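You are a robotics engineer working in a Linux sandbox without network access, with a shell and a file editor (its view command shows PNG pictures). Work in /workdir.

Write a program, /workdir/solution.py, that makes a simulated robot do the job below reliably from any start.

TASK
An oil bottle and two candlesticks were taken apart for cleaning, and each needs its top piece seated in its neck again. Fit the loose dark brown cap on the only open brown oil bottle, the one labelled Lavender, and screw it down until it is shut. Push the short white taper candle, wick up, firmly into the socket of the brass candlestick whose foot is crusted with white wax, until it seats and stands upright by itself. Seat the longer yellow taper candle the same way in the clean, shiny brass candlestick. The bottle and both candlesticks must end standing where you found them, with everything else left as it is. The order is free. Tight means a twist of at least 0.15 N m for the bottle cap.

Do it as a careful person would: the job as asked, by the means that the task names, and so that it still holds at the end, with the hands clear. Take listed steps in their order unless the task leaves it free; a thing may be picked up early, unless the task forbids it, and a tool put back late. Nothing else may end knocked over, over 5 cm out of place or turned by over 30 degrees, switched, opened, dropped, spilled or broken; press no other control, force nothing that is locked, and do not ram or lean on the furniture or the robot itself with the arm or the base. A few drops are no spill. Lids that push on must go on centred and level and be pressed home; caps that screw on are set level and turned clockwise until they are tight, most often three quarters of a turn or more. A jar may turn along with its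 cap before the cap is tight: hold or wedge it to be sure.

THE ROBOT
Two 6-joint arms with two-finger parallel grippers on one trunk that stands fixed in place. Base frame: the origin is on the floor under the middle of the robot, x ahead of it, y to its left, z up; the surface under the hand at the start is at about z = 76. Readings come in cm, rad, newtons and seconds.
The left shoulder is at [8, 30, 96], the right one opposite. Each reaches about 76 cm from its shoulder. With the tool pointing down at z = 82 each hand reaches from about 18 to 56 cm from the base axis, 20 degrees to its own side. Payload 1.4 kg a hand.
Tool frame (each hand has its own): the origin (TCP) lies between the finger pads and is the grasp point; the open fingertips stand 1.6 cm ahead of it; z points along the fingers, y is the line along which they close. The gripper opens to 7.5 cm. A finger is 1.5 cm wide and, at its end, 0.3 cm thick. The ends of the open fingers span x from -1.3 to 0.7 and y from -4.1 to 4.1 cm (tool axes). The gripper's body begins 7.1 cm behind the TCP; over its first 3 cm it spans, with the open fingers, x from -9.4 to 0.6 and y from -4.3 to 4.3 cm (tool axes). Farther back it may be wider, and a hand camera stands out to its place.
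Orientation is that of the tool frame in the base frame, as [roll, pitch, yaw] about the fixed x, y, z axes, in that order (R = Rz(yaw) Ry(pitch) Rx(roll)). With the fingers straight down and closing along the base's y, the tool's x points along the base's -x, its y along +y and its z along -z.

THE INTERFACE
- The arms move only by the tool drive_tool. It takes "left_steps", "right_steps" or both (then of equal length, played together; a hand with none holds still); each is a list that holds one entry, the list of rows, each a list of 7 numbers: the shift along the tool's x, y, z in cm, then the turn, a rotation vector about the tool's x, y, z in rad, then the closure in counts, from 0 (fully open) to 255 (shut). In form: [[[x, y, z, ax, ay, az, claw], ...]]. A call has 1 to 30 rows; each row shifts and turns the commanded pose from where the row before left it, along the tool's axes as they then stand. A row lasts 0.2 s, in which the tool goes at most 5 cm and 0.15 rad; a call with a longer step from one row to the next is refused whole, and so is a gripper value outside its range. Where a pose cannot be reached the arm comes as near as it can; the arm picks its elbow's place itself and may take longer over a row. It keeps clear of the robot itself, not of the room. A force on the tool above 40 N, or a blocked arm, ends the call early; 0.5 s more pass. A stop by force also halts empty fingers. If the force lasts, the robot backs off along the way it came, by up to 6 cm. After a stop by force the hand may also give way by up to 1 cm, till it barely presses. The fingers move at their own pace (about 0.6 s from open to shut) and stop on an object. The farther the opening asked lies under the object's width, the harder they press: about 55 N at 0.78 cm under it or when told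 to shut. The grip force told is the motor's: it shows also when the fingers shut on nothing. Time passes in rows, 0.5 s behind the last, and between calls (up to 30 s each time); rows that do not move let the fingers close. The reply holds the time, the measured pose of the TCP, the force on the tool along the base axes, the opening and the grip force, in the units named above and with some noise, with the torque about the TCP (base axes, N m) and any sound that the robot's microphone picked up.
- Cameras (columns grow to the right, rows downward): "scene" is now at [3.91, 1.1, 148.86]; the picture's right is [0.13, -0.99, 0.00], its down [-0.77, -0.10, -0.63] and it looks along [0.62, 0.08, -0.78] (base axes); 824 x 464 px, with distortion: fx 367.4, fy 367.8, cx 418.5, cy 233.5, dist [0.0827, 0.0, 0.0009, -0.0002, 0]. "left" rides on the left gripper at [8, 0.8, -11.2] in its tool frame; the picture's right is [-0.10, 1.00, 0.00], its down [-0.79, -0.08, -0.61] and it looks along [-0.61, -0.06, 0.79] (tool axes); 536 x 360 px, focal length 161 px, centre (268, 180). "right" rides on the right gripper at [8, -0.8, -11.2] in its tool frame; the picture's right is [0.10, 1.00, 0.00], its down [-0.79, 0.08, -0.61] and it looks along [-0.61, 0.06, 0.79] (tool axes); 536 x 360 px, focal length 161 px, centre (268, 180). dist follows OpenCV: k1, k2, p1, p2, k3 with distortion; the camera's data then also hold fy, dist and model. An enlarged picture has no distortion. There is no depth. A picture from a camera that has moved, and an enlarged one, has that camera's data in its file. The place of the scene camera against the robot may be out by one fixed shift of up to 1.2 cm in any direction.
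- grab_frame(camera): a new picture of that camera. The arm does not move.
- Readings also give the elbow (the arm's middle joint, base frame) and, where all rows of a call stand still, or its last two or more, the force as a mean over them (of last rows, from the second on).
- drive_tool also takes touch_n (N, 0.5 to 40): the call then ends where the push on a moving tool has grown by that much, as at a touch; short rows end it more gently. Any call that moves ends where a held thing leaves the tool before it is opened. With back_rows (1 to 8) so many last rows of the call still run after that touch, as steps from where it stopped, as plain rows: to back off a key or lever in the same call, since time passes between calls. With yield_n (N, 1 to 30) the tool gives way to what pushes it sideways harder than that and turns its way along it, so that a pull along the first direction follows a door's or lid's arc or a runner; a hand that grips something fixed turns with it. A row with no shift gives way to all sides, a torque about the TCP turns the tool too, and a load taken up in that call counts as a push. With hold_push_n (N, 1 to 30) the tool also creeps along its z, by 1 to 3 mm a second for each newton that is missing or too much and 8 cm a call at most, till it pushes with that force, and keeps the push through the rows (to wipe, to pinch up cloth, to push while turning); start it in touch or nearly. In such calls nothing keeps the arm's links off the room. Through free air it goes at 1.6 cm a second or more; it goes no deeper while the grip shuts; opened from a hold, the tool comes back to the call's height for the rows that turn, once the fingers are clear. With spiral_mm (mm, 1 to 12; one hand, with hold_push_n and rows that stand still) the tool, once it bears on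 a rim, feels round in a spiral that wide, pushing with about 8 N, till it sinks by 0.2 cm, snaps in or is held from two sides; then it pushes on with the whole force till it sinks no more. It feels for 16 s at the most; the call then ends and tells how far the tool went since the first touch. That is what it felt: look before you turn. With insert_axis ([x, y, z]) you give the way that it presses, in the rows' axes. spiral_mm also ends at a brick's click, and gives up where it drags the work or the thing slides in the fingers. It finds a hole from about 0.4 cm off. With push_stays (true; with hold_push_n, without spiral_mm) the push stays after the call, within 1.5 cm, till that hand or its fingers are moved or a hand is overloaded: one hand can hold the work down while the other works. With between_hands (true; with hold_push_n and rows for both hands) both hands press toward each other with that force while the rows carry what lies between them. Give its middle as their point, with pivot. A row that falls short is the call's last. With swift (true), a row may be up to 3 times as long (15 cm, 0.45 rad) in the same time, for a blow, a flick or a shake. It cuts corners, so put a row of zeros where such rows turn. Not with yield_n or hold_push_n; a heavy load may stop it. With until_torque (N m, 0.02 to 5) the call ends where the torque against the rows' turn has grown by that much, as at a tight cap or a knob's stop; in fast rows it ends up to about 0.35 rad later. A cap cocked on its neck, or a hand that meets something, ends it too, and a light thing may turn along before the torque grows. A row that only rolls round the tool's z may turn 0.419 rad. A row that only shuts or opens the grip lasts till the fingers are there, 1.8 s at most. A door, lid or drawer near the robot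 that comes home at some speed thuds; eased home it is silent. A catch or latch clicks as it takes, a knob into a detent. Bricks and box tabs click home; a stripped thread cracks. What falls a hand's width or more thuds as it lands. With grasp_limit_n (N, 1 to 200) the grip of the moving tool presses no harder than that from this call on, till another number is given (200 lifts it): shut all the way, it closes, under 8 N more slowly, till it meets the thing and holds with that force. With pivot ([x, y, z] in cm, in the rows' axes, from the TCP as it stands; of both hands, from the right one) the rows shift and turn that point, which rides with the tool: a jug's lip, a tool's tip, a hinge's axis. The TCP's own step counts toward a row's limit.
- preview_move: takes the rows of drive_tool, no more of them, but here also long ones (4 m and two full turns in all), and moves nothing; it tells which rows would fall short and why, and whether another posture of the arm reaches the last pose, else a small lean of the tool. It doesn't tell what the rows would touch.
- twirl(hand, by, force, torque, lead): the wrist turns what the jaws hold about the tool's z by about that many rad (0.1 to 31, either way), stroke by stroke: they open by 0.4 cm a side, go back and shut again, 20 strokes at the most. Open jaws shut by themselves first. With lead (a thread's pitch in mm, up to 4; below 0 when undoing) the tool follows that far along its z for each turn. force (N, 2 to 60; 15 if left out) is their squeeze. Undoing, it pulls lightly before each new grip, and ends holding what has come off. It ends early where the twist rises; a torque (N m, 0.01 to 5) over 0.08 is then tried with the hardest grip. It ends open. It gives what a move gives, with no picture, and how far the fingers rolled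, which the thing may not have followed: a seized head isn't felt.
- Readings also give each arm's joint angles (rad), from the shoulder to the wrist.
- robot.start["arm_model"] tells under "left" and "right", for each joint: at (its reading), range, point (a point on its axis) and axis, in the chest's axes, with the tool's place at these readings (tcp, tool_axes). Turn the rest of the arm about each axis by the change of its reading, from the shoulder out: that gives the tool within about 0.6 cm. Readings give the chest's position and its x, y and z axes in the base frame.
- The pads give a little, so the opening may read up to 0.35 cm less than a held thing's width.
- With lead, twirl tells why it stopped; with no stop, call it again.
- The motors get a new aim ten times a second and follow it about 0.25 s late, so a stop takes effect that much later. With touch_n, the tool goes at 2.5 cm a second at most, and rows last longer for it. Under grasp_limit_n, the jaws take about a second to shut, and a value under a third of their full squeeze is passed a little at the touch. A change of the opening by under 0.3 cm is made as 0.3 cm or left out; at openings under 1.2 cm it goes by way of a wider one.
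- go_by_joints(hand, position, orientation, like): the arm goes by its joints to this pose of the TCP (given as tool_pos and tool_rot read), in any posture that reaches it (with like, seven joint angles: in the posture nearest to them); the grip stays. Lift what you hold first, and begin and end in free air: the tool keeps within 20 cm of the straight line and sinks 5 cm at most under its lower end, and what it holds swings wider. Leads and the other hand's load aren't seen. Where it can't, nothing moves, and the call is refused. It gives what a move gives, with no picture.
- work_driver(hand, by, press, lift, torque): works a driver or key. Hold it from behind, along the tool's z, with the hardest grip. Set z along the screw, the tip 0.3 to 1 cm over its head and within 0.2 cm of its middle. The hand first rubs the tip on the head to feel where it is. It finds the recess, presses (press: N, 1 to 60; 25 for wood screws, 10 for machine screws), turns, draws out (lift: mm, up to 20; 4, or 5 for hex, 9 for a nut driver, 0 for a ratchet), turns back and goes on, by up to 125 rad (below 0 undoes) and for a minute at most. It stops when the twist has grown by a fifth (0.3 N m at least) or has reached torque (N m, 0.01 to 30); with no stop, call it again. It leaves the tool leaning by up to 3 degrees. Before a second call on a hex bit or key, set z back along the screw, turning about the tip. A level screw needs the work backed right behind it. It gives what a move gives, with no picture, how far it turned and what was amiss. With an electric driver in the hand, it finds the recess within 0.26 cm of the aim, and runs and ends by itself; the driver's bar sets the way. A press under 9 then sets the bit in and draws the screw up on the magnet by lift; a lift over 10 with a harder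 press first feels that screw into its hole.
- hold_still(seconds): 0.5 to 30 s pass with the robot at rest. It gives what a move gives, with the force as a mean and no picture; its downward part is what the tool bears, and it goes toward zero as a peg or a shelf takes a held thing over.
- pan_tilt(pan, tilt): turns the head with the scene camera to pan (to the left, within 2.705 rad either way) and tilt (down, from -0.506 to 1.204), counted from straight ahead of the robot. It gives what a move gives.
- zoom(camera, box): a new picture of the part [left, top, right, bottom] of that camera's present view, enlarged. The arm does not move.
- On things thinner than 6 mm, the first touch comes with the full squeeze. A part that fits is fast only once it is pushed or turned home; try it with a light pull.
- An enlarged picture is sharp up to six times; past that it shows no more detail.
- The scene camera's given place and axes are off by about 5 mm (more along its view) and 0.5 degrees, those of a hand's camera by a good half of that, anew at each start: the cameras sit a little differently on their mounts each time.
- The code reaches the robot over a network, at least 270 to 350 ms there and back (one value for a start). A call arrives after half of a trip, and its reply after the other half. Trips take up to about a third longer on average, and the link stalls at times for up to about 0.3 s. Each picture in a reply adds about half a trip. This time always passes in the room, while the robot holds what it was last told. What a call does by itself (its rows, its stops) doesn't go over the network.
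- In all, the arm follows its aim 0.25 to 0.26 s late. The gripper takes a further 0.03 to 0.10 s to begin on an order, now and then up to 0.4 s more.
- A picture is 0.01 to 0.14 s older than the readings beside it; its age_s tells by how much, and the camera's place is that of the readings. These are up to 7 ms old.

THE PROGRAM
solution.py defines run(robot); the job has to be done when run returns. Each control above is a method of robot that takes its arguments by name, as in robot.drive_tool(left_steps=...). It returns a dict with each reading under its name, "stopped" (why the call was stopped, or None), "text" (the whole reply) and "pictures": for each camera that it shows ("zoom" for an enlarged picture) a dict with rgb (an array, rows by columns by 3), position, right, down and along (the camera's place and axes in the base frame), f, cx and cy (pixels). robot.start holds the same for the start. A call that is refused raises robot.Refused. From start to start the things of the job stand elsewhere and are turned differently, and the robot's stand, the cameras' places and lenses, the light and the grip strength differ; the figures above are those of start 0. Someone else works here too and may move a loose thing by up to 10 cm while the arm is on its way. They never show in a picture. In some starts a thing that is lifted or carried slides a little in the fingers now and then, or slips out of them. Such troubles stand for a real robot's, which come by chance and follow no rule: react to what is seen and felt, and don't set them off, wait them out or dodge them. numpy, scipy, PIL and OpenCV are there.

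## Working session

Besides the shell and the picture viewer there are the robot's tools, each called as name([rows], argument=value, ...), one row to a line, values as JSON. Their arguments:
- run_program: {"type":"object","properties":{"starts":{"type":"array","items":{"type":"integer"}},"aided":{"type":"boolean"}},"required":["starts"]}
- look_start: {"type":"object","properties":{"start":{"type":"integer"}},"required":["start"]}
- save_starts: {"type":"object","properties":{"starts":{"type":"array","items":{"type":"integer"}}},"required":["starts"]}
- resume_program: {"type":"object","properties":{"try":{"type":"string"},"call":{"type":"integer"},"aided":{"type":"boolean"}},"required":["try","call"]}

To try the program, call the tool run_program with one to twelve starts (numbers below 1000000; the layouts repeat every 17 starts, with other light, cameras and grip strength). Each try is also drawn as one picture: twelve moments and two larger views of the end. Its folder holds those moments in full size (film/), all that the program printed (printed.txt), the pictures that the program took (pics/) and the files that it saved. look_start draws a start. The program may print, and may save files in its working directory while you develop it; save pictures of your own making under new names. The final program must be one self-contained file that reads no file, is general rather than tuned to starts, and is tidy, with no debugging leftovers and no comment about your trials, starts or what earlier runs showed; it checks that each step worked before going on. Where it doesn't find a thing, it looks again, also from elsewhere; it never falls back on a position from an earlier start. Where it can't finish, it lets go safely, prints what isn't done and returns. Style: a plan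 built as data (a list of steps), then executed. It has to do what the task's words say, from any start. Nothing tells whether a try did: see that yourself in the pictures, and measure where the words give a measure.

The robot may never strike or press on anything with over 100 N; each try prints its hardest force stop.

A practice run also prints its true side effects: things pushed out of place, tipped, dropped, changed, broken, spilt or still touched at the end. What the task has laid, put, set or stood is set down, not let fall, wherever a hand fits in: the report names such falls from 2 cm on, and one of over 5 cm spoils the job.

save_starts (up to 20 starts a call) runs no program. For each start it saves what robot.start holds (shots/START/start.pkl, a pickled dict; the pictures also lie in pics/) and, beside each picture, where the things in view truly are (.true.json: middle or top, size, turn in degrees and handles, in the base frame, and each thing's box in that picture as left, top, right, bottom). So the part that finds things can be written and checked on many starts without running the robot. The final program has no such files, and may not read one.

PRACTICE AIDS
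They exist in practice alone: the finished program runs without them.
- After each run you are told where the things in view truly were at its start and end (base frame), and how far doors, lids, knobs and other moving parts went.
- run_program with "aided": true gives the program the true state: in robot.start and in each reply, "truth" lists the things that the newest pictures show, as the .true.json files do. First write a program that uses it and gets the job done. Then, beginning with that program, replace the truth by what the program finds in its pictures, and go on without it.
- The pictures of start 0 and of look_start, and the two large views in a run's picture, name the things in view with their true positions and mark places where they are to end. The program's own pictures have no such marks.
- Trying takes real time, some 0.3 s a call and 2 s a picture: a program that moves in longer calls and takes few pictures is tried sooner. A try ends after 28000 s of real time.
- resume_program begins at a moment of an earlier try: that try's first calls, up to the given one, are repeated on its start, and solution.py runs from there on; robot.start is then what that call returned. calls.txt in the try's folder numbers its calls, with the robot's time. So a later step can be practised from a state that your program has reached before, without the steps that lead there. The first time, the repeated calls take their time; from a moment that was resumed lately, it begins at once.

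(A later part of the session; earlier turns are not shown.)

View /workdir/view/a.png

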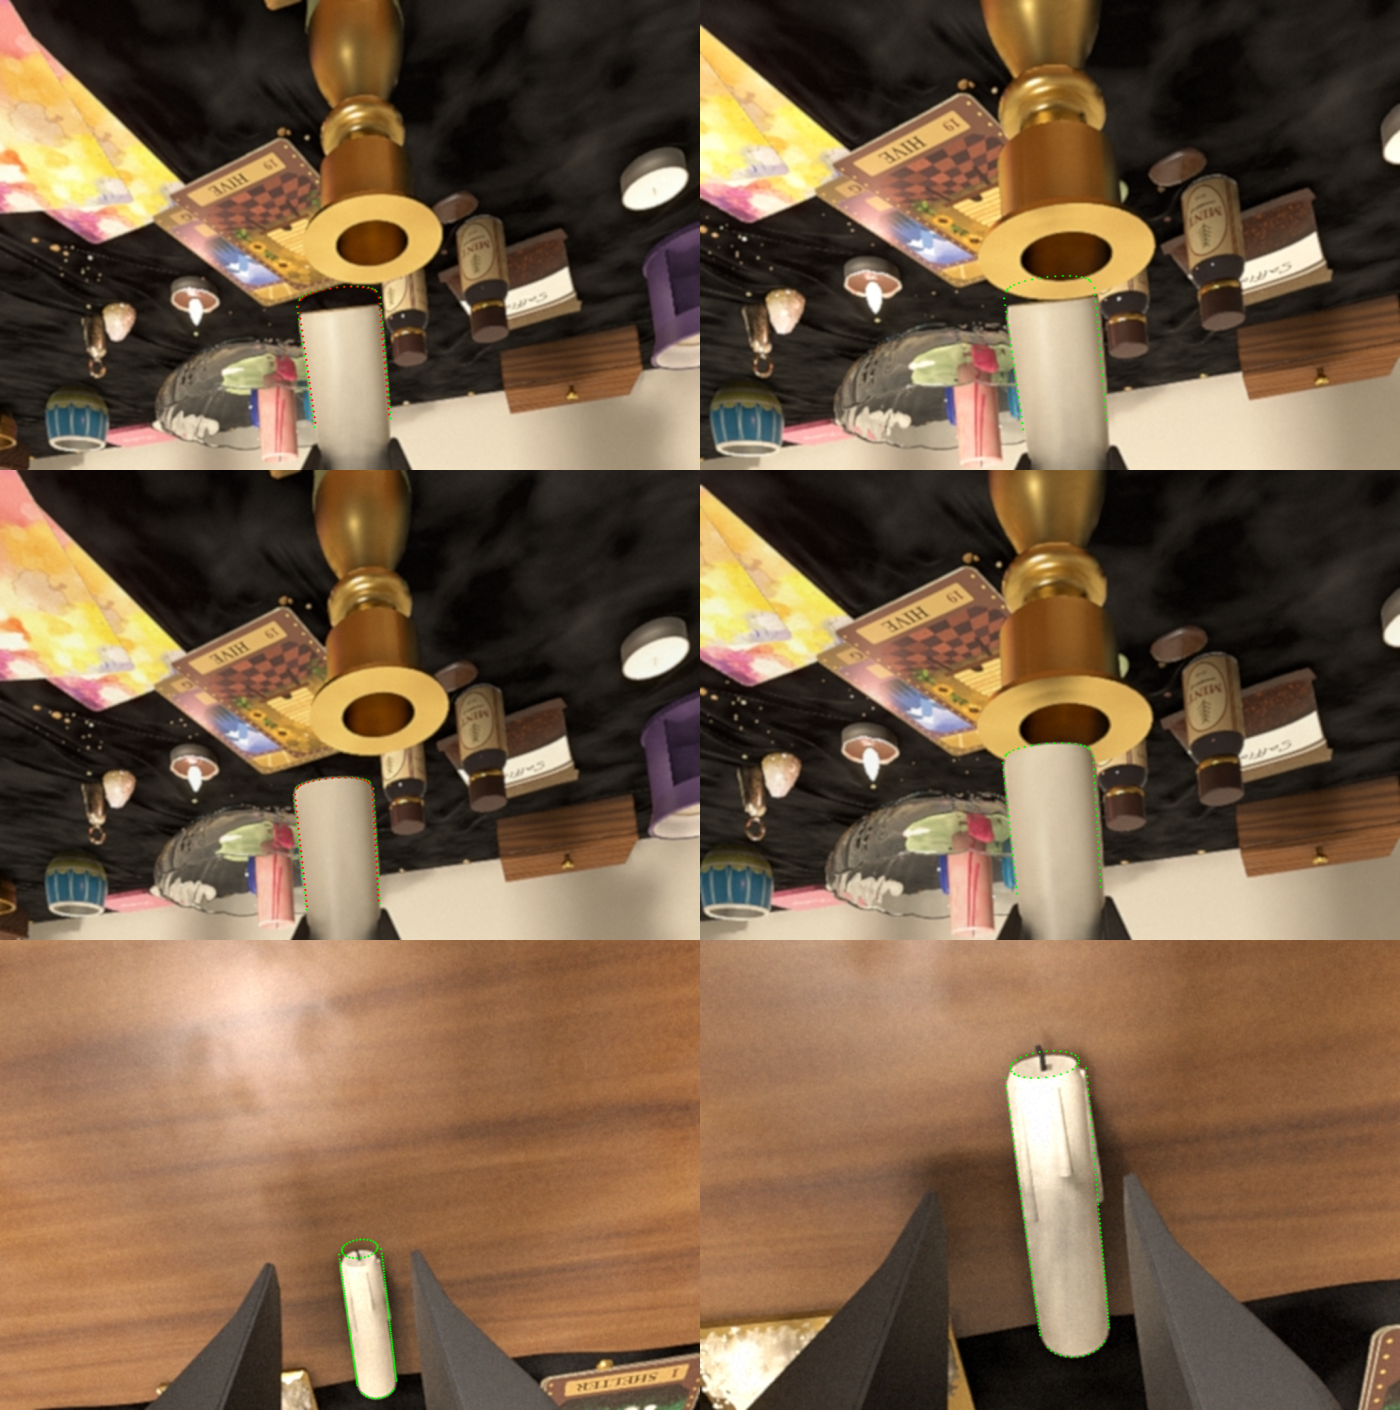

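```bash
cd /workdir
md5sum solution.py old/solution_046.py
```

```text
37237446763cf133a711ef4150b8ca43  solution.py
37237446763cf133a711ef4150b8ca43  old/solution_046.py
```

run_program(starts=[412011,412012,412013,412014,412015,412016,412017,412018,412019,412020,412021,412022], aided=false)

```text
start 412011: the program ran to its end; ended at 520 s after 266 calls; force stops 0; side effects: none; picture: runs/047_start412011/film.png
truly, at the start (base frame, cm): lavender oil bottle middle [51.3, 4.9, 80.0], turned 105.0 degrees; white taper candle middle [45.7, 35.0, 77.0], turned -90.0 degrees; waxy candlestick socket top [61.0, 27.0, 89.6], turned -89.0 degrees; yellow taper candle middle [43.5, -16.0, 77.0], turned -90.0 degrees; brass candlestick socket top [61.0, -8.0, 89.6], turned -97.0 degrees; bottle cap middle [44.0, 18.0, 77.1], turned -90.0 degrees; waxy candlestick middle [61.0, 27.0, 83.9], turned -90.0 degrees; trust card middle [67.0, -32.6, 76.9], its own corners [[59.8, -27.9, 76.8], [60.0, -37.5, 76.8], [74.2, -37.3, 76.9], [74.0, -27.6, 76.9]], 100% lying open; brass candlestick middle [61.0, -8.0, 83.9], turned -90.0 degrees; marbled listen card middle [67.5, -46.5, 76.1], its own corners [[59.9, -42.4, 76.0], [60.9, -52.1, 76.0], [75.1, -50.6, 76.0], [74.1, -40.9, 76.0]], 100% lying open; shelter card middle [66.4, 51.1, 76.2], its own corners [[59.0, 55.5, 76.1], [59.6, 45.8, 76.1], [73.8, 46.7, 76.1], [73.2, 56.4, 76.1]], 100% lying open; marbled begin card middle [66.4, 5.9, 76.1], its own corners [[60.5, 12.1, 76.0], [58.4, 2.6, 76.0], [72.3, -0.4, 76.0], [74.3, 9.1, 76.1]], 100% lying open; marbled breathe card middle [69.4, 7.3, 76.0], its own corners [[61.7, 11.1, 76.0], [63.1, 1.5, 76.0], [77.1, 3.5, 76.0], [75.7, 13.1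, 76.0]], 100% lying open; hive card middle [79.6, 18.1, 76.8], its own corners [[71.4, 20.7, 77.1], [74.2, 11.5, 76.3], [87.8, 15.6, 76.4], [85.0, 24.8, 77.1]], 100% lying open; candle lighter middle [80.7, -31.2, 76.9], turned -90.0 degrees; jasper chip middle [81.6, 29.7, 76.3], turned -70.0 degrees
truly, at the end (base frame, cm): lavender oil bottle middle [50.6, 5.1, 80.0], turned 100.0 degrees; white taper candle middle [60.9, 27.0, 93.8], turned 142.0 degrees; waxy candlestick socket top [60.9, 27.0, 89.6], turned -89.0 degrees; yellow taper candle middle [61.2, -7.9, 96.1], turned -119.0 degrees; brass candlestick socket top [61.2, -7.9, 89.6], turned -97.0 degrees
capping the oil bottle: lift the bottle
capping the oil bottle: hand it over
capping the oil bottle: lift the cap
capping the oil bottle: fit the cap
capping the oil bottle: screw it tight
The cap is down and takes a twist of 0.64 N m.
capping the oil bottle: take the bottle back
capping the oil bottle: put it back
capping the oil bottle: check it
seating the white candle: lay it ready
seating the white candle: lift it
seating the white candle: seat it
seating the white candle: check it
seating the yellow candle: lay it ready
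seating the yellow candle: lift it
seating the yellow candle: the right arm was stopped: stopped in row 5 (right hand): the held thing left the tool; the commanded pose is now the measured one
seating the yellow candle: lift it
seating the yellow candle: seat it
seating the yellow candle: check it
clearing the hands: park
All done.

start 412012: the program ran to its end; ended at 427 s after 211 calls; force stops 0; side effects: none; picture: runs/047_start412012/film.png
truly, at the start (base frame, cm): lavender oil bottle middle [42.3, 12.9, 80.0], turned 140.0 degrees; white taper candle middle [40.7, 35.0, 77.0], turned -90.0 degrees; waxy candlestick socket top [56.0, 27.0, 89.6], turned -89.0 degrees; yellow taper candle middle [38.5, -16.0, 77.0], turned -90.0 degrees; brass candlestick socket top [56.0, -8.0, 89.6], turned -97.0 degrees; bottle cap middle [39.0, 18.0, 77.1], turned -90.0 degrees; waxy candlestick middle [56.0, 27.0, 83.9], turned -90.0 degrees; trust card middle [62.0, -32.6, 76.9], its own corners [[54.8, -27.9, 76.8], [55.0, -37.5, 76.8], [69.2, -37.3, 76.9], [69.0, -27.6, 76.9]], 100% lying open; ember card middle [61.9, -32.5, 76.5], its own corners [[54.8, -27.7, 76.4], [54.9, -37.4, 76.4], [69.1, -37.2, 76.5], [69.0, -27.5, 76.4]], 100% lying open; frost card middle [62.0, -32.5, 76.3], its own corners [[54.8, -27.7, 76.2], [55.0, -37.4, 76.2], [69.2, -37.2, 76.2], [69.0, -27.5, 76.2]], 100% lying open; brass candlestick middle [56.0, -8.0, 83.9], turned -90.0 degrees; marbled listen card middle [62.5, -46.5, 76.1], its own corners [[54.9, -42.4, 76.0], [55.9, -52.1, 76.0], [70.1, -50.6, 76.0], [69.1, -40.9, 76.0]], 100% lying open; shelter card middle [61.4, 51.1, 76.2], its own corners [[54.0, 55.5, 76.1], [54.6, 45.8, 76.1], [68.8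, 46.7, 76.1], [68.2, 56.4, 76.1]], 100% lying open; purple stone middle [62.5, 51.0, 77.0], turned 145.0 degrees; marbled begin card middle [61.4, 5.9, 76.1], its own corners [[55.5, 12.1, 76.0], [53.4, 2.6, 76.0], [67.3, -0.4, 76.0], [69.3, 9.1, 76.1]], 100% lying open; marbled breathe card middle [64.4, 7.3, 76.0], its own corners [[56.7, 11.1, 76.0], [58.1, 1.5, 76.0], [72.1, 3.5, 76.0], [70.7, 13.1, 76.0]], 100% lying open
truly, at the end (base frame, cm): lavender oil bottle middle [42.0, 12.9, 80.0], turned 139.0 degrees; white taper candle middle [56.1, 27.0, 93.8], turned 103.0 degrees; waxy candlestick socket top [56.1, 27.0, 89.6], turned -88.0 degrees; yellow taper candle middle [56.1, -8.0, 96.1], turned 89.0 degrees; brass candlestick socket top [56.1, -8.0, 89.6], turned -97.0 degrees; shelter card middle [61.4, 51.1, 76.2], its own corners [[54.0, 55.5, 76.1], [54.6, 45.8, 76.1], [68.8, 46.7, 76.1], [68.2, 56.4, 76.1]], 100% lying open; rain card middle [61.5, 50.9, 76.1], its own corners [[54.1, 55.3, 76.1], [54.7, 45.6, 76.1], [68.9, 46.6, 76.1], [68.2, 56.3, 76.1]], 100% lying open; marbled listen card middle [62.5, -46.5, 76.1], its own corners [[54.9, -42.4, 76.0], [55.9, -52.1, 76.0], [70.1, -50.6, 76.0], [69.1, -40.9, 76.0]], 100% lying open; purple stone middle [62.5, 51.0, 77.0], turned 145.0 degrees; renewal card middle [61.9, 64.9, 76.2], its own corners [[55.2, 70.3, 76.1], [54.5, 60.6, 76.1], [68.6, 59.5, 76.1], [69.4, 69.2, 76.1]], 100% lying open; pink stone middle [63.0, 65.0, 77.0], turned -74.0 degrees; waxy candlestick middle [56.1, 27.0, 83.9], turned -90.0 degrees
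capping the oil bottle: lift the bottle
capping the oil bottle: hand it over
capping the oil bottle: lift the cap
capping the oil bottle: fit the cap
capping the oil bottle: screw it tight
The cap is down and takes a twist of 0.45 N m.
capping the oil bottle: take the bottle back
capping the oil bottle: put it back
capping the oil bottle: check it
seating the white candle: lay it ready
seating the white candle: lift it
seating the white candle: seat it
seating the white candle: check it
seating the yellow candle: lay it ready
seating the yellow candle: lift it
seating the yellow candle: seat it
seating the yellow candle: check it
clearing the hands: park
All done.

start 412013: the program ran to its end; ended at 430 s after 213 calls; force stops 0; side effects: none; picture: runs/047_start412013/film.png
truly, at the start (base frame, cm): lavender oil bottle middle [51.3, 6.5, 80.0], turned -6.0 degrees; white taper candle middle [50.7, 30.0, 77.0], turned -90.0 degrees; waxy candlestick socket top [66.0, 22.0, 89.6], turned -89.0 degrees; yellow taper candle middle [48.5, -21.0, 77.0], turned -90.0 degrees; brass candlestick socket top [66.0, -13.0, 89.6], turned -97.0 degrees; bottle cap middle [49.0, 13.0, 77.1], turned -90.0 degrees; waxy candlestick middle [66.0, 22.0, 83.9], turned -90.0 degrees; brass candlestick middle [66.0, -13.0, 83.9], turned -90.0 degrees; trust card middle [72.0, -37.6, 76.9], its own corners [[64.8, -32.9, 76.8], [65.0, -42.5, 76.8], [79.2, -42.3, 76.9], [79.0, -32.6, 76.9]], 100% lying open; shelter card middle [71.4, 46.1, 76.2], its own corners [[64.0, 50.5, 76.1], [64.6, 40.8, 76.1], [78.8, 41.7, 76.1], [78.2, 51.4, 76.1]], 100% lying open; purple stone middle [72.5, 46.0, 77.0], turned 145.0 degrees; marbled listen card middle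 [72.5, -51.5, 76.1], its own corners [[64.9, -47.4, 76.0], [65.9, -57.1, 76.0], [80.1, -55.6, 76.0], [79.1, -45.9, 76.0]], 100% lying open; marbled begin card middle [71.4, 0.9, 76.1], its own corners [[65.5, 7.1, 76.0], [63.4, -2.4, 76.0], [77.3, -5.4, 76.0], [79.3, 4.1, 76.1]], 100% lying open
truly, at the end (base frame, cm): lavender oil bottle middle [50.7, 7.0, 80.0], turned -13.0 degrees; white taper candle middle [66.1, 22.0, 93.8], turned 76.0 degrees; waxy candlestick socket top [66.0, 22.0, 89.6], turned -88.0 degrees; yellow taper candle middle [66.1, -13.0, 96.1], turned 102.0 degrees; brass candlestick socket top [66.1, -13.0, 89.6], turned -97.0 degrees
capping the oil bottle: lift the bottle
capping the oil bottle: hand it over
capping the oil bottle: lift the cap
capping the oil bottle: fit the cap
capping the oil bottle: screw it tight
The cap is down and takes a twist of 0.49 N m.
capping the oil bottle: take the bottle back
capping the oil bottle: put it back
capping the oil bottle: check it
seating the white candle: lay it ready
seating the white candle: lift it
seating the white candle: seat it
seating the white candle: check it
seating the yellow candle: lay it ready
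seating the yellow candle: lift it
seating the yellow candle: seat it
seating the yellow candle: check it
clearing the hands: park
All done.

start 412014: the program ran to its end; ended at 456 s after 225 calls; force stops 0; side effects: none; picture: runs/047_start412014/film.png
truly, at the start (base frame, cm): lavender oil bottle middle [51.3, 5.2, 80.0], turned 54.0 degrees; white taper candle middle [45.7, 30.0, 77.0], turned -90.0 degrees; waxy candlestick socket top [61.0, 22.0, 89.6], turned -89.0 degrees; yellow taper candle middle [43.5, -21.0, 77.0], turned -90.0 degrees; brass candlestick socket top [61.0, -13.0, 89.6], turned -97.0 degrees; bottle cap middle [44.0, 13.0, 77.1], turned -90.0 degrees; waxy candlestick middle [61.0, 22.0, 83.9], turned -90.0 degrees; brass candlestick middle [61.0, -13.0, 83.9], turned -90.0 degrees; trust card middle [67.0, -37.6, 76.9], its own corners [[59.8, -32.9, 76.8], [60.0, -42.5, 76.8], [74.2, -42.3, 76.9], [74.0, -32.6, 76.9]], 100% lying open; shelter card middle [66.4, 46.1, 76.2], its own corners [[59.0, 50.5, 76.1], [59.6, 40.8, 76.1], [73.8, 41.7, 76.1], [73.2, 51.4, 76.1]], 100% lying open; purple stone middle [67.5, 46.0, 77.0], turned 145.0 degrees; marbled listen card middle [67.5, -51.5, 76.1], its own corners [[59.9, -47.4, 76.0], [60.9, -57.1, 76.0], [75.1, -55.6, 76.0], [74.1, -45.9, 76.0]], 100% lying open; marbled begin card middle [66.4, 0.9, 76.1], its own corners [[60.5, 7.1, 76.0], [58.4, -2.4, 76.0], [72.3, -5.4, 76.0], [74.3, 4.1, 76.1]], 100% lying open; marbled breathe card middle [69.4, 2.3, 76.0], its own corners [[61.7, 6.1, 76.0], [63.1, -3.5, 76.0], [77.1, -1.5, 76.0], [75.7, 8.1, 76.0]], 100% lying open; renewal card middle [66.9, 59.9, 76.2], its own corners [[60.2, 65.3, 76.1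], [59.5, 55.6, 76.1], [73.6, 54.5, 76.1], [74.4, 64.2, 76.1]], 100% lying open; pink stone middle [68.0, 60.0, 77.0], turned -74.0 degrees
truly, at the end (base frame, cm): lavender oil bottle middle [50.8, 5.4, 80.0], turned 54.0 degrees; white taper candle middle [60.9, 22.0, 93.8], turned 87.0 degrees; waxy candlestick socket top [61.0, 22.0, 89.6], turned -88.0 degrees; yellow taper candle middle [60.9, -13.0, 96.1], turned 96.0 degrees; brass candlestick socket top [60.9, -13.1, 89.6], turned -97.0 degrees
capping the oil bottle: lift the bottle
capping the oil bottle: hand it over
capping the oil bottle: lift the cap
capping the oil bottle: fit the cap
capping the oil bottle: screw it tight
The cap is down and takes a twist of 0.63 N m.
capping the oil bottle: take the bottle back
capping the oil bottle: put it back
capping the oil bottle: check it
seating the white candle: lay it ready
seating the white candle: lift it
seating the white candle: seat it
seating the white candle: check it
seating the yellow candle: lay it ready
seating the yellow candle: lift it
seating the yellow candle: seat it
seating the yellow candle: check it
clearing the hands: park
All done.

start 412015: the program ran to its end; ended at 409 s after 205 calls; force stops 0; side effects: none; picture: runs/047_start412015/film.png
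truly, at the start (base frame, cm): lavender oil bottle middle [46.9, 9.0, 80.0], turned 117.0 degrees; white taper candle middle [40.7, 30.0, 77.0], turned -90.0 degrees; waxy candlestick socket top [56.0, 22.0, 89.6], turned -89.0 degrees; yellow taper candle middle [38.5, -21.0, 77.0], turned -90.0 degrees; brass candlestick socket top [56.0, -13.0, 89.6], turned -97.0 degrees; waxy candlestick middle [56.0, 22.0, 83.9], turned -90.0 degrees; bottle cap middle [39.0, 13.0, 77.1], turned -90.0 degrees; brass candlestick middle [56.0, -13.0, 83.9], turned -90.0 degrees; trust card middle [62.0, -37.6, 76.9], its own corners [[54.8, -32.9, 76.8], [55.0, -42.5, 76.8], [69.2, -42.3, 76.9], [69.0, -32.6, 76.9]], 100% lying open; shelter card middle [61.4, 46.1, 76.2], its own corners [[54.0, 50.5, 76.1], [54.6, 40.8, 76.1], [68.8, 41.7, 76.1], [68.2, 51.4, 76.1]], 100% lying open; purple stone middle [62.5, 46.0, 77.0], turned 145.0 degrees; marbled listen card middle [62.5, -51.5, 76.1], its own corners [[54.9, -47.4, 76.0], [55.9, -57.1, 76.0], [70.1, -55.6, 76.0], [69.1, -45.9, 76.0]], 100% lying open; lighter trigger middle [75.4, -33.4, 76.9], slid to -0.0 (shut 0.0, open 0.9); marbled begin card middle [61.4, 0.9, 76.1], its own corners [[55.5, 7.1, 76.0], [53.4, -2.4, 76.0], [67.3, -5.4, 76.0], [69.3, 4.1, 76.1]], 100% lying open; candle lighter middle [75.7, -36.2, 76.9], turned -90.0 degrees; marbled breathe card middle [64.4, 2.3, 76.0], its own corners [[56.7, 6.1, 76.0], [58.1, -3.5, 76.0], [72.1, -1.5, 76.0], [70.7, 8.1, 76.0]], 100% lying open
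truly, at the end (base frame, cm): lavender oil bottle middle [46.5, 9.6, 80.0], turned 116.0 degrees; white taper candle middle [56.1, 22.0, 93.8], turned 83.0 degrees; waxy candlestick socket top [56.0, 22.0, 89.6], turned -88.0 degrees; yellow taper candle middle [56.1, -12.9, 96.1], turned 83.0 degrees; brass candlestick socket top [56.1, -13.0, 89.6], turned -97.0 degrees; renewal card middle [61.9, 59.9, 76.2], its own corners [[55.2, 65.3, 76.1], [54.5, 55.6, 76.1], [68.6, 54.5, 76.1], [69.4, 64.2, 76.1]], 100% lying open; shelter card middle [61.4, 46.1, 76.2], its own corners [[54.0, 50.5, 76.1], [54.6, 40.8, 76.1], [68.8, 41.7, 76.1], [68.2, 51.4, 76.1]], 100% lying open; rain card middle [61.5, 45.9, 76.1], its own corners [[54.1, 50.3, 76.1], [54.7, 40.6, 76.1], [68.9, 41.6, 76.1], [68.2, 51.3, 76.1]], 100% lying open; marbled listen card middle [62.5, -51.5, 76.1], its own corners [[54.9, -47.4, 76.0], [55.9, -57.1, 76.0], [70.1, -55.6, 76.0], [69.1, -45.9, 76.0]], 100% lying open; purple stone middle [62.5, 46.0, 77.0], turned 145.0 degrees; pink stone middle [63.0, 60.0, 77.0], turned -74.0 degrees; trust card middle [62.0, -37.6, 76.9], its own corners [[54.8, -32.9, 76.8], [55.0, -42.5, 76.8], [69.2, -42.3, 76.9], [69.0, -32.6, 76.9]], 100% lying open; moss card middle [62.0, -37.5, 76.8], its own corners [[54.8, -32.8, 76.8], [55.0, -42.5, 76.8], [69.2, -42.2, 76.8], [69.0, -32.5, 76.8]], 100% lying open; breeze card middle [62.0, -37.5, 76.8], its own corners [[54.7, -32.9, 76.7], [55.0, -42.5, 76.7], [69.2, -42.1, 76.7], [68.9, -32.5, 76.7]], 100% lying open; orchard card middle [62.0, -37.5, 76.7], its own corners [[54.8, -32.8, 76.7], [55.0, -42.5, 76.7], [69.2, -42.2, 76.7], [69.0, -32.5, 76.7]], 100% lying open; gate card middle [62.0, -37.5, 76.7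], its own corners [[54.9, -32.8, 76.6], [55.0, -42.4, 76.6], [69.2, -42.2, 76.6], [69.1, -32.5, 76.6]], 100% lying open
truly, parts that move: lighter trigger slides from 0 (shut) to 9 (open) mm: -0 at the start, -0 to -0 on the way, -0 at the end
capping the oil bottle: lift the bottle
capping the oil bottle: hand it over
capping the oil bottle: lift the cap
capping the oil bottle: fit the cap
capping the oil bottle: screw it tight
The cap is down and takes a twist of 0.58 N m.
capping the oil bottle: take the bottle back
capping the oil bottle: put it back
capping the oil bottle: check it
seating the white candle: lay it ready
seating the white candle: lift it
seating the white candle: seat it
seating the white candle: check it
seating the yellow candle: lay it ready
seating the yellow candle: lift it
seating the yellow candle: seat it
seating the yellow candle: check it
clearing the hands: park
All done.

start 412016: the program ran to its end; ended at 476 s after 238 calls; force stops 0; side effects: none; picture: runs/047_start412016/film.png
truly, at the start (base frame, cm): lavender oil bottle middle [42.8, 1.6, 80.0], turned -8.0 degrees; white taper candle middle [40.7, 30.0, 77.0], turned -90.0 degrees; waxy candlestick socket top [56.0, 22.0, 89.6], turned -89.0 degrees; yellow taper candle middle [38.5, -21.0, 77.0], turned -90.0 degrees; brass candlestick socket top [56.0, -13.0, 89.6], turned -97.0 degrees; waxy candlestick middle [56.0, 22.0, 83.9], turned -90.0 degrees; bottle cap middle [39.0, 13.0, 77.1], turned -90.0 degrees; brass candlestick middle [56.0, -13.0, 83.9], turned -90.0 degrees; trust card middle [62.0, -37.6, 76.9], its own corners [[54.8, -32.9, 76.8], [55.0, -42.5, 76.8], [69.2, -42.3, 76.9], [69.0, -32.6, 76.9]], 100% lying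 open; shelter card middle [61.4, 46.1, 76.2], its own corners [[54.0, 50.5, 76.1], [54.6, 40.8, 76.1], [68.8, 41.7, 76.1], [68.2, 51.4, 76.1]], 100% lying open; marbled listen card middle [62.5, -51.5, 76.1], its own corners [[54.9, -47.4, 76.0], [55.9, -57.1, 76.0], [70.1, -55.6, 76.0], [69.1, -45.9, 76.0]], 100% lying open; marbled begin card middle [61.4, 0.9, 76.1], its own corners [[55.5, 7.1, 76.0], [53.4, -2.4, 76.0], [67.3, -5.4, 76.0], [69.3, 4.1, 76.1]], 100% lying open; candle lighter middle [75.7, -36.2, 76.9], turned -90.0 degrees; renewal card middle [61.9, 59.9, 76.2], its own corners [[55.2, 65.3, 76.1], [54.5, 55.6, 76.1], [68.6, 54.5, 76.1], [69.4, 64.2, 76.1]], 100% lying open; marbled breathe card middle [64.4, 2.3, 76.0], its own corners [[56.7, 6.1, 76.0], [58.1, -3.5, 76.0], [72.1, -1.5, 76.0], [70.7, 8.1, 76.0]], 100% lying open; jasper chip middle [76.6, 24.7, 76.3], turned -70.0 degrees
truly, at the end (base frame, cm): lavender oil bottle middle [42.5, 1.9, 80.0], turned -5.0 degrees; white taper candle middle [56.0, 22.0, 93.8], turned 75.0 degrees; waxy candlestick socket top [56.0, 22.0, 89.6], turned -88.0 degrees; yellow taper candle middle [56.0, -13.0, 96.1], turned 85.0 degrees; brass candlestick socket top [56.0, -13.0, 89.6], turned -97.0 degrees; renewal card middle [61.9, 59.9, 76.2], its own corners [[55.2, 65.3, 76.1], [54.5, 55.6, 76.1], [68.6, 54.5, 76.1], [69.4, 64.2, 76.1]], 100% lying open; shelter card middle [61.4, 46.1, 76.2], its own corners [[54.0, 50.5, 76.1], [54.6, 40.8, 76.1], [68.8, 41.7, 76.1], [68.2, 51.4, 76.1]], 100% lying open; rain card middle [61.5, 45.9, 76.1], its own corners [[54.1, 50.3, 76.1], [54.7, 40.6, 76.1], [68.9, 41.6, 76.1], [68.2, 51.3, 76.1]], 100% lying open; marbled listen card middle [62.5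, -51.5, 76.1], its own corners [[54.9, -47.4, 76.0], [55.9, -57.1, 76.0], [70.1, -55.6, 76.0], [69.1, -45.9, 76.0]], 100% lying open; pink stone middle [63.0, 60.0, 77.0], turned -74.0 degrees; purple stone middle [62.5, 46.0, 77.0], turned 145.0 degrees
capping the oil bottle: lift the bottle
capping the oil bottle: hand it over
capping the oil bottle: lift the cap
capping the oil bottle: fit the cap
capping the oil bottle: screw it tight
The cap is down and takes a twist of 0.44 N m.
capping the oil bottle: take the bottle back
capping the oil bottle: put it back
capping the oil bottle: check it
seating the white candle: lay it ready
seating the white candle: lift it
seating the white candle: seat it
seating the white candle: check it
seating the yellow candle: lay it ready
seating the yellow candle: lift it
seating the yellow candle: the right arm was stopped: stopped in row 6 (right hand): the held thing left the tool; the commanded pose is now the measured one
seating the yellow candle: lift it
seating the yellow candle: seat it
seating the yellow candle: check it
clearing the hands: park
All done.

start 412017: the program ran to its end; ended at 421 s after 205 calls; force stops 0; side effects: none; picture: runs/047_start412017/film.png
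truly, at the start (base frame, cm): lavender oil bottle middle [47.8, 1.0, 80.0], turned -134.0 degrees; white taper candle middle [45.7, 25.0, 77.0], turned -90.0 degrees; waxy candlestick socket top [61.0, 17.0, 89.6], turned -89.0 degrees; yellow taper candle middle [43.5, -26.0, 77.0], turned -90.0 degrees; brass candlestick socket top [61.0, -18.0, 89.6], turned -97.0 degrees; bottle cap middle [44.0, 8.0, 77.1], turned -90.0 degrees; brass candlestick middle [61.0, -18.0, 83.9], turned -90.0 degrees; waxy candlestick middle [61.0, 17.0, 83.9], turned -90.0 degrees; shelter card middle [66.4, 41.1, 76.2], its own corners [[59.0, 45.5, 76.1], [59.6, 35.8, 76.1], [73.8, 36.7, 76.1], [73.2, 46.4, 76.1]], 100% lying open; rain card middle [66.5, 40.9, 76.1], its own corners [[59.1, 45.3, 76.1], [59.7, 35.6, 76.1], [73.9, 36.6, 76.1], [73.2, 46.3, 76.1]], 100% lying open; purple stone middle [67.5, 41.0, 77.0], turned 145.0 degrees; trust card middle [67.0, -42.6, 76.9], its own corners [[59.8, -37.9, 76.8], [60.0, -47.5, 76.8], [74.2, -47.3, 76.9], [74.0, -37.6, 76.9]], 100% lying open; renewal card middle [66.9, 54.9, 76.2], its own corners [[60.2, 60.3, 76.1], [59.5, 50.6, 76.1], [73.6, 49.5, 76.1], [74.4, 59.2, 76.1]], 100% lying open; marbled begin card middle [66.4, -4.1, 76.1], its own corners [[60.5, 2.1, 76.0], [58.4, -7.4, 76.0], [72.3, -10.4, 76.0], [74.3, -0.9, 76.1]], 100% lying open; marbled listen card middle [67.5, -56.5, 76.1], its own corners [[59.9, -52.4, 76.0], [60.9, -62.1, 76.0], [75.1, -60.6, 76.0], [74.1, -50.9, 76.0]], 100% lying open; marbled breathe card middle [69.4, -2.7, 76.0], its own corners [[61.7, 1.1, 76.0], [63.1, -8.5, 76.0], [77.1, -6.5, 76.0], [75.7, 3.1, 76.0]], 100% lying open
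truly, at the end (base frame, cm): lavender oil bottle middle [47.5, 1.2, 80.0], turned -133.0 degrees; white taper candle middle [61.1, 17.0, 93.8], turned 74.0 degrees; waxy candlestick socket top [61.0, 17.0, 89.6], turned -89.0 degrees; yellow taper candle middle [60.9, -18.0, 96.1], turned 93.0 degrees; brass candlestick socket top [60.9, -18.0, 89.6], turned -97.0 degrees
capping the oil bottle: lift the bottle
capping the oil bottle: hand it over
capping the oil bottle: lift the cap
capping the oil bottle: fit the cap
capping the oil bottle: screw it tight
The cap is down and takes a twist of 0.43 N m.
capping the oil bottle: take the bottle back
capping the oil bottle: put it back
capping the oil bottle: check it
seating the white candle: lay it ready
seating the white candle: lift it
seating the white candle: seat it
seating the white candle: check it
seating the yellow candle: lay it ready
seating the yellow candle: lift it
seating the yellow candle: seat it
seating the yellow candle: check it
clearing the hands: park
All done.

start 412018: the program ran to its end; ended at 431 s after 220 calls; force stops 0; side effects: none; picture: runs/047_start412018/film.png
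truly, at the start (base frame, cm): lavender oil bottle middle [50.4, 4.6, 80.0], turned -53.0 degrees; white taper candle middle [45.7, 25.0, 77.0], turned -90.0 degrees; waxy candlestick socket top [61.0, 17.0, 89.6], turned -89.0 degrees; yellow taper candle middle [43.5, -26.0, 77.0], turned -90.0 degrees; brass candlestick socket top [61.0, -18.0, 89.6], turned -97.0 degrees; bottle cap middle [44.0, 8.0, 77.1], turned -90.0 degrees; brass candlestick middle [61.0, -18.0, 83.9], turned -90.0 degrees; waxy candlestick middle [61.0, 17.0, 83.9], turned -90.0 degrees; shelter card middle [66.4, 41.1, 76.2], its own corners [[59.0, 45.5, 76.1], [59.6, 35.8, 76.1], [73.8, 36.7, 76.1], [73.2, 46.4, 76.1]], 100% lying open; purple stone middle [67.5, 41.0, 77.0], turned 145.0 degrees; trust card middle [67.0, -42.6, 76.9], its own corners [[59.8, -37.9, 76.8], [60.0, -47.5, 76.8], [74.2, -47.3, 76.9], [74.0, -37.6, 76.9]], 100% lying open; renewal card middle [66.9, 54.9, 76.2], its own corners [[60.2, 60.3, 76.1], [59.5, 50.6, 76.1], [73.6, 49.5, 76.1], [74.4, 59.2, 76.1]], 100% lying open; thaw card middle [67.0, 55.0, 76.0], its own corners [[60.3, 60.4, 76.0], [59.5, 50.7, 76.0], [73.6, 49.5, 76.0], [74.5, 59.2, 76.0]], 100% lying open; marbled begin card middle [66.4, -4.1, 76.1], its own corners [[60.5, 2.1, 76.0], [58.4, -7.4, 76.0], [72.3, -10.4, 76.0], [74.3, -0.9, 76.1]], 100% lying open; pink stone middle [68.0, 55.0, 77.0], turned -74.0 degrees; marbled listen card middle [67.5, -56.5, 76.1], its own corners [[59.9, -52.4, 76.0], [60.9, -62.1, 76.0], [75.1, -60.6, 76.0], [74.1, -50.9, 76.0]], 100% lying open
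truly, at the end (base frame, cm): lavender oil bottle middle [49.9, 5.1, 80.0], turned -53.0 degrees; white taper candle middle [61.1, 17.0, 93.8], turned 70.0 degrees; waxy candlestick socket top [61.0, 17.0, 89.6], turned -88.0 degrees; yellow taper candle middle [61.0, -18.0, 96.1], turned 110.0 degrees; brass candlestick socket top [61.0, -18.0, 89.6], turned -97.0 degrees
capping the oil bottle: lift the bottle
capping the oil bottle: hand it over
capping the oil bottle: lift the cap
capping the oil bottle: fit the cap
capping the oil bottle: screw it tight
The cap is down and takes a twist of 0.37 N m.
capping the oil bottle: take the bottle back
capping the oil bottle: put it back
capping the oil bottle: check it
seating the white candle: lay it ready
seating the white candle: lift it
seating the white candle: seat it
seating the white candle: check it
seating the yellow candle: lay it ready
seating the yellow candle: lift it
seating the yellow candle: seat it
seating the yellow candle: check it
clearing the hands: park
All done.

start 412019: the program ran to its end; ended at 433 s after 209 calls; force stops 0; side effects: none; picture: runs/047_start412019/film.png
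truly, at the start (base frame, cm): lavender oil bottle middle [60.1, 8.3, 80.0], turned -8.0 degrees; white taper candle middle [50.7, 30.0, 77.0], turned -90.0 degrees; waxy candlestick socket top [66.0, 22.0, 89.6], turned -89.0 degrees; yellow taper candle middle [48.5, -21.0, 77.0], turned -90.0 degrees; brass candlestick socket top [66.0, -13.0, 89.6], turned -97.0 degrees; bottle cap middle [49.0, 13.0, 77.1], turned -90.0 degrees; waxy candlestick middle [66.0, 22.0, 83.9], turned -90.0 degrees; brass candlestick middle [66.0, -13.0, 83.9], turned -90.0 degrees; trust card middle [72.0, -37.6, 76.9], its own corners [[64.8, -32.9, 76.8], [65.0, -42.5, 76.8], [79.2, -42.3, 76.9], [79.0, -32.6, 76.9]], 100% lying open; shelter card middle [71.4, 46.1, 76.2], its own corners [[64.0, 50.5, 76.1], [64.6, 40.8, 76.1], [78.8, 41.7, 76.1], [78.2, 51.4, 76.1]], 100% lying open; purple stone middle [72.5, 46.0, 77.0], turned 145.0 degrees; marbled listen card middle [72.5, -51.5, 76.1], its own corners [[64.9, -47.4, 76.0], [65.9, -57.1, 76.0], [80.1, -55.6, 76.0], [79.1, -45.9, 76.0]], 100% lying open; marbled begin card middle [71.4, 0.9, 76.1], its own corners [[65.5, 7.1, 76.0], [63.4, -2.4, 76.0], [77.3, -5.4, 76.0], [79.3, 4.1, 76.1]], 100% lying open
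truly, at the end (base frame, cm): lavender oil bottle middle [59.5, 8.5, 80.0], turned -14.0 degrees; white taper candle middle [66.0, 22.0, 93.8], turned 83.0 degrees; waxy candlestick socket top [66.0, 22.0, 89.6], turned -89.0 degrees; yellow taper candle middle [66.4, -12.9, 96.1], turned 157.0 degrees; brass candlestick socket top [66.4, -12.9, 89.6], turned -97.0 degrees
capping the oil bottle: lift the bottle
capping the oil bottle: hand it over
capping the oil bottle: lift the cap
capping the oil bottle: fit the cap
capping the oil bottle: screw it tight
The cap is down and takes a twist of 0.62 N m.
capping the oil bottle: take the bottle back
capping the oil bottle: put it back
capping the oil bottle: check it
seating the white candle: lay it ready
seating the white candle: lift it
seating the white candle: seat it
seating the white candle: check it
seating the yellow candle: lay it ready
seating the yellow candle: lift it
seating the yellow candle: seat it
seating the yellow candle: check it
clearing the hands: park
All done.

start 412020: the program ran to its end; ended at 419 s after 209 calls; force stops 0; side effects: none; picture: runs/047_start412020/film.png
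truly, at the start (base frame, cm): lavender oil bottle middle [44.8, -3.1, 80.0], turned -21.0 degrees; white taper candle middle [40.7, 30.0, 77.0], turned -90.0 degrees; waxy candlestick socket top [56.0, 22.0, 89.6], turned -89.0 degrees; yellow taper candle middle [38.5, -21.0, 77.0], turned -90.0 degrees; brass candlestick socket top [56.0, -13.0, 89.6], turned -97.0 degrees; waxy candlestick middle [56.0, 22.0, 83.9], turned -90.0 degrees; bottle cap middle [39.0, 13.0, 77.1], turned -90.0 degrees; brass candlestick middle [56.0, -13.0, 83.9], turned -90.0 degrees; trust card middle [62.0, -37.6, 76.9], its own corners [[54.8, -32.9, 76.8], [55.0, -42.5, 76.8], [69.2, -42.3, 76.9], [69.0, -32.6, 76.9]], 100% lying open; shelter card middle [61.4, 46.1, 76.2], its own corners [[54.0, 50.5, 76.1], [54.6, 40.8, 76.1], [68.8, 41.7, 76.1], [68.2, 51.4, 76.1]], 100% lying open; marbled listen card middle [62.5, -51.5, 76.1], its own corners [[54.9, -47.4, 76.0], [55.9, -57.1, 76.0], [70.1, -55.6, 76.0], [69.1, -45.9, 76.0]], 100% lying open; marbled begin card middle [61.4, 0.9, 76.1], its own corners [[55.5, 7.1, 76.0], [53.4, -2.4, 76.0], [67.3, -5.4, 76.0], [69.3, 4.1, 76.1]], 100% lying open; candle lighter middle [75.7, -36.2, 76.9], turned -90.0 degrees; marbled breathe card middle [64.4, 2.3, 76.0], its own corners [[56.7, 6.1, 76.0], [58.1, -3.5, 76.0], [72.1, -1.5, 76.0], [70.7, 8.1, 76.0]], 100% lying open; renewal card middle [61.9, 59.9, 76.2], its own corners [[55.2, 65.3, 76.1], [54.5, 55.6, 76.1], [68.6, 54.5, 76.1], [69.4, 64.2, 76.1]], 100% lying open; jasper chip middle [76.6, 24.7, 76.3], turned -70.0 degrees
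truly, at the end (base frame, cm): lavender oil bottle middle [44.4, -2.6, 80.0], turned -8.0 degrees; white taper candle middle [56.1, 22.0, 93.8], turned 86.0 degrees; waxy candlestick socket top [56.0, 22.0, 89.6], turned -89.0 degrees; yellow taper candle middle [56.1, -13.0, 96.1], turned 91.0 degrees; brass candlestick socket top [56.0, -13.0, 89.6], turned -97.0 degrees; renewal card middle [61.9, 59.9, 76.2], its own corners [[55.2, 65.3, 76.1], [54.5, 55.6, 76.1], [68.6, 54.5, 76.1], [69.4, 64.2, 76.1]], 100% lying open; thaw card middle [62.0, 60.0, 76.0], its own corners [[55.3, 65.4, 76.0], [54.5, 55.7, 76.0], [68.6, 54.5, 76.0], [69.5, 64.2, 76.0]], 100% lying open; shelter card middle [61.4, 46.1, 76.2], its own corners [[54.0, 50.5, 76.1], [54.6, 40.8, 76.1], [68.8, 41.7, 76.1], [68.2, 51.4, 76.1]], 100% lying open; rain card middle [61.5, 45.9, 76.1], its own corners [[54.1, 50.3, 76.1], [54.7, 40.6, 76.1], [68.9, 41.6, 76.1], [68.2, 51.3, 76.1]], 100% lying open; pink stone middle [63.0, 60.0, 77.0], turned -74.0 degrees; purple stone middle [62.5, 46.0, 77.0], turned 145.0 degrees; marbled listen card middle [62.5, -51.5, 76.1], its own corners [[54.9, -47.4, 76.0], [55.9, -57.1, 76.0], [70.1, -55.6, 76.0], [69.1, -45.9, 76.0]], 100% lying open
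capping the oil bottle: lift the bottle
capping the oil bottle: hand it over
capping the oil bottle: lift the cap
capping the oil bottle: fit the cap
capping the oil bottle: screw it tight
The cap is down and takes a twist of 0.61 N m.
capping the oil bottle: take the bottle back
capping the oil bottle: put it back
capping the oil bottle: check it
seating the white candle: lay it ready
seating the white candle: lift it
seating the white candle: seat it
seating the white candle: check it
seating the yellow candle: lay it ready
seating the yellow candle: lift it
seating the yellow candle: seat it
seating the yellow candle: check it
clearing the hands: park
All done.

start 412021: the program ran to its end; ended at 447 s after 225 calls; force stops 0; side effects: none; picture: runs/047_start412021/film.png
truly, at the start (base frame, cm): lavender oil bottle middle [50.9, 1.2, 80.0], turned -73.0 degrees; white taper candle middle [40.7, 30.0, 77.0], turned -90.0 degrees; waxy candlestick socket top [56.0, 22.0, 89.6], turned -89.0 degrees; yellow taper candle middle [38.5, -21.0, 77.0], turned -90.0 degrees; brass candlestick socket top [56.0, -13.0, 89.6], turned -97.0 degrees; waxy candlestick middle [56.0, 22.0, 83.9], turned -90.0 degrees; bottle cap middle [39.0, 13.0, 77.1], turned -90.0 degrees; brass candlestick middle [56.0, -13.0, 83.9], turned -90.0 degrees; trust card middle [62.0, -37.6, 76.9], its own corners [[54.8, -32.9, 76.8], [55.0, -42.5, 76.8], [69.2, -42.3, 76.9], [69.0, -32.6, 76.9]], 100% lying open; shelter card middle [61.4, 46.1, 76.2], its own corners [[54.0, 50.5, 76.1], [54.6, 40.8, 76.1], [68.8, 41.7, 76.1], [68.2, 51.4, 76.1]], 100% lying open; marbled listen card middle [62.5, -51.5, 76.1], its own corners [[54.9, -47.4, 76.0],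 [55.9, -57.1, 76.0], [70.1, -55.6, 76.0], [69.1, -45.9, 76.0]], 100% lying open; marbled begin card middle [61.4, 0.9, 76.1], its own corners [[55.5, 7.1, 76.0], [53.4, -2.4, 76.0], [67.3, -5.4, 76.0], [69.3, 4.1, 76.1]], 100% lying open; candle lighter middle [75.7, -36.2, 76.9], turned -90.0 degrees; renewal card middle [61.9, 59.9, 76.2], its own corners [[55.2, 65.3, 76.1], [54.5, 55.6, 76.1], [68.6, 54.5, 76.1], [69.4, 64.2, 76.1]], 100% lying open; marbled breathe card middle [64.4, 2.3, 76.0], its own corners [[56.7, 6.1, 76.0], [58.1, -3.5, 76.0], [72.1, -1.5, 76.0], [70.7, 8.1, 76.0]], 100% lying open; thaw card middle [62.0, 60.0, 76.0], its own corners [[55.3, 65.4, 76.0], [54.5, 55.7, 76.0], [68.6, 54.5, 76.0], [69.5, 64.2, 76.0]], 100% lying open
truly, at the end (base frame, cm): lavender oil bottle middle [50.3, 1.6, 80.0], turned -74.0 degrees; white taper candle middle [56.0, 22.0, 93.8], turned 130.0 degrees; waxy candlestick socket top [56.0, 22.0, 89.6], turned -88.0 degrees; yellow taper candle middle [56.0, -13.0, 96.1], turned 92.0 degrees; brass candlestick socket top [56.0, -13.0, 89.6], turned -97.0 degrees; renewal card middle [61.9, 59.9, 76.2], its own corners [[55.2, 65.3, 76.1], [54.5, 55.6, 76.1], [68.6, 54.5, 76.1], [69.4, 64.2, 76.1]], 100% lying open; shelter card middle [61.4, 46.1, 76.2], its own corners [[54.0, 50.5, 76.1], [54.6, 40.8, 76.1], [68.8, 41.7, 76.1], [68.2, 51.4, 76.1]], 100% lying open; thaw card middle [62.0, 60.0, 76.0], its own corners [[55.3, 65.4, 76.0], [54.5, 55.7, 76.0], [68.6, 54.5, 76.0], [69.5, 64.2, 76.0]], 100% lying open; rain card middle [61.5, 45.9, 76.1], its own corners [[54.1, 50.3, 76.1], [54.7, 40.6, 76.1], [68.9, 41.6, 76.1], [68.2, 51.3, 76.1]], 100% lying open; marbled listen card middle [62.5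, -51.5, 76.1], its own corners [[54.9, -47.4, 76.0], [55.9, -57.1, 76.0], [70.1, -55.6, 76.0], [69.1, -45.9, 76.0]], 100% lying open; purple stone middle [62.5, 46.0, 77.0], turned 145.0 degrees; pink stone middle [63.0, 60.0, 77.0], turned -74.0 degrees; trust card middle [62.0, -37.6, 76.9], its own corners [[54.8, -32.9, 76.8], [55.0, -42.5, 76.8], [69.2, -42.3, 76.9], [69.0, -32.6, 76.9]], 100% lying open; moss card middle [62.0, -37.5, 76.8], its own corners [[54.8, -32.8, 76.8], [55.0, -42.5, 76.8], [69.2, -42.2, 76.8], [69.0, -32.5, 76.8]], 100% lying open; breeze card middle [62.0, -37.5, 76.8], its own corners [[54.7, -32.9, 76.7], [55.0, -42.5, 76.7], [69.2, -42.1, 76.7], [68.9, -32.5, 76.7]], 100% lying open; orchard card middle [62.0, -37.5, 76.7], its own corners [[54.8, -32.8, 76.7], [55.0, -42.5, 76.7], [69.2, -42.2, 76.7], [69.0, -32.5, 76.7]], 100% lying open
capping the oil bottle: lift the bottle
capping the oil bottle: hand it over
capping the oil bottle: lift the cap
capping the oil bottle: fit the cap
capping the oil bottle: screw it tight
The cap is down and takes a twist of 0.37 N m.
capping the oil bottle: take the bottle back
capping the oil bottle: put it back
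capping the oil bottle: check it
seating the white candle: lay it ready
seating the white candle: the white candle is not seen where it was
seating the white candle: lay it ready
seating the white candle: lift it
seating the white candle: seat it
seating the white candle: check it
seating the yellow candle: lay it ready
seating the yellow candle: lift it
seating the yellow candle: seat it
seating the yellow candle: check it
clearing the hands: park
All done.

start 412022: the program ran to its end; ended at 418 s after 210 calls; force stops 0; side effects: none; picture: runs/047_start412022/film.png
truly, at the start (base frame, cm): lavender oil bottle middle [42.1, -7.8, 80.0], turned -35.0 degrees; white taper candle middle [40.7, 25.0, 77.0], turned -90.0 degrees; waxy candlestick socket top [56.0, 17.0, 89.6], turned -89.0 degrees; yellow taper candle middle [38.5, -26.0, 77.0], turned -90.0 degrees; brass candlestick socket top [56.0, -18.0, 89.6], turned -97.0 degrees; brass candlestick middle [56.0, -18.0, 83.9], turned -90.0 degrees; waxy candlestick middle [56.0, 17.0, 83.9], turned -90.0 degrees; bottle cap middle [39.0, 8.0, 77.1], turned -90.0 degrees; shelter card middle [61.4, 41.1, 76.2], its own corners [[54.0, 45.5, 76.1], [54.6, 35.8, 76.1], [68.8, 36.7, 76.1], [68.2, 46.4, 76.1]], 100% lying open; purple stone middle [62.5, 41.0, 77.0], turned 145.0 degrees; trust card middle [62.0, -42.6, 76.9], its own corners [[54.8, -37.9, 76.8], [55.0, -47.5, 76.8], [69.2, -47.3, 76.9], [69.0, -37.6, 76.9]], 100% lying open; renewal card middle [61.9, 54.9, 76.2], its own corners [[55.2, 60.3, 76.1], [54.5, 50.6, 76.1], [68.6, 49.5, 76.1], [69.4, 59.2, 76.1]], 100% lying open; marbled begin card middle [61.4, -4.1, 76.1], its own corners [[55.5, 2.1, 76.0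], [53.4, -7.4, 76.0], [67.3, -10.4, 76.0], [69.3, -0.9, 76.1]], 100% lying open; pink stone middle [63.0, 55.0, 77.0], turned -74.0 degrees; marbled listen card middle [62.5, -56.5, 76.1], its own corners [[54.9, -52.4, 76.0], [55.9, -62.1, 76.0], [70.1, -60.6, 76.0], [69.1, -50.9, 76.0]], 100% lying open; marbled breathe card middle [64.4, -2.7, 76.0], its own corners [[56.7, 1.1, 76.0], [58.1, -8.5, 76.0], [72.1, -6.5, 76.0], [70.7, 3.1, 76.0]], 100% lying open
truly, at the end (base frame, cm): lavender oil bottle middle [41.8, -7.2, 80.0], turned -35.0 degrees; white taper candle middle [56.0, 17.0, 93.8], turned 73.0 degrees; waxy candlestick socket top [56.0, 17.0, 89.6], turned -88.0 degrees; yellow taper candle middle [56.0, -18.0, 96.1], turned 112.0 degrees; brass candlestick socket top [56.0, -18.0, 89.6], turned -97.0 degrees; renewal card middle [61.9, 54.9, 76.2], its own corners [[55.2, 60.3, 76.1], [54.5, 50.6, 76.1], [68.6, 49.5, 76.1], [69.4, 59.2, 76.1]], 100% lying open; pink stone middle [63.0, 55.0, 77.0], turned -74.0 degrees; marbled listen card middle [62.5, -56.5, 76.1], its own corners [[54.9, -52.4, 76.0], [55.9, -62.1, 76.0], [70.1, -60.6, 76.0], [69.1, -50.9, 76.0]], 100% lying open; trust card middle [62.0, -42.6, 76.9], its own corners [[54.8, -37.9, 76.8], [55.0, -47.5, 76.8], [69.2, -47.3, 76.9], [69.0, -37.6, 76.9]], 100% lying open; shelter card middle [61.4, 41.1, 76.2], its own corners [[54.0, 45.5, 76.1], [54.6, 35.8, 76.1], [68.8, 36.7, 76.1], [68.2, 46.4, 76.1]], 100% lying open; moss card middle [62.0, -42.5, 76.8], its own corners [[54.8, -37.8, 76.8], [55.0, -47.5, 76.8], [69.2, -47.2, 76.8], [69.0, -37.5, 76.8]], 100% lying open; breeze card middle [62.0, -42.5, 76.8], its own corners [[54.7, -37.9, 76.7], [55.0, -47.5, 76.7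], [69.2, -47.1, 76.7], [68.9, -37.5, 76.7]], 100% lying open; orchard card middle [62.0, -42.5, 76.7], its own corners [[54.8, -37.8, 76.7], [55.0, -47.5, 76.7], [69.2, -47.2, 76.7], [69.0, -37.5, 76.7]], 100% lying open; gate card middle [62.0, -42.5, 76.7], its own corners [[54.9, -37.8, 76.6], [55.0, -47.4, 76.6], [69.2, -47.2, 76.6], [69.1, -37.5, 76.6]], 100% lying open; tide card middle [62.0, -42.5, 76.6], its own corners [[54.8, -37.8, 76.6], [55.0, -47.5, 76.6], [69.2, -47.2, 76.6], [69.0, -37.5, 76.6]], 100% lying open; rain card middle [61.5, 40.9, 76.1], its own corners [[54.1, 45.3, 76.1], [54.7, 35.6, 76.1], [68.9, 36.6, 76.1], [68.2, 46.3, 76.1]], 100% lying open
truly, parts that move: lighter trigger slides from 0 (shut) to 9 (open) mm: -0 at the start, -0 to -0 on the way, -0 at the end
capping the oil bottle: lift the bottle
capping the oil bottle: hand it over
capping the oil bottle: lift the cap
capping the oil bottle: fit the cap
capping the oil bottle: screw it tight
The cap is down and takes a twist of 0.51 N m.
capping the oil bottle: take the bottle back
capping the oil bottle: put it back
capping the oil bottle: check it
seating the white candle: lay it ready
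seating the white candle: lift it
seating the white candle: seat it
seating the white candle: check it
seating the yellow candle: lay it ready
seating the yellow candle: lift it
seating the yellow candle: seat it
seating the yellow candle: check it
clearing the hands: park
All done.
```

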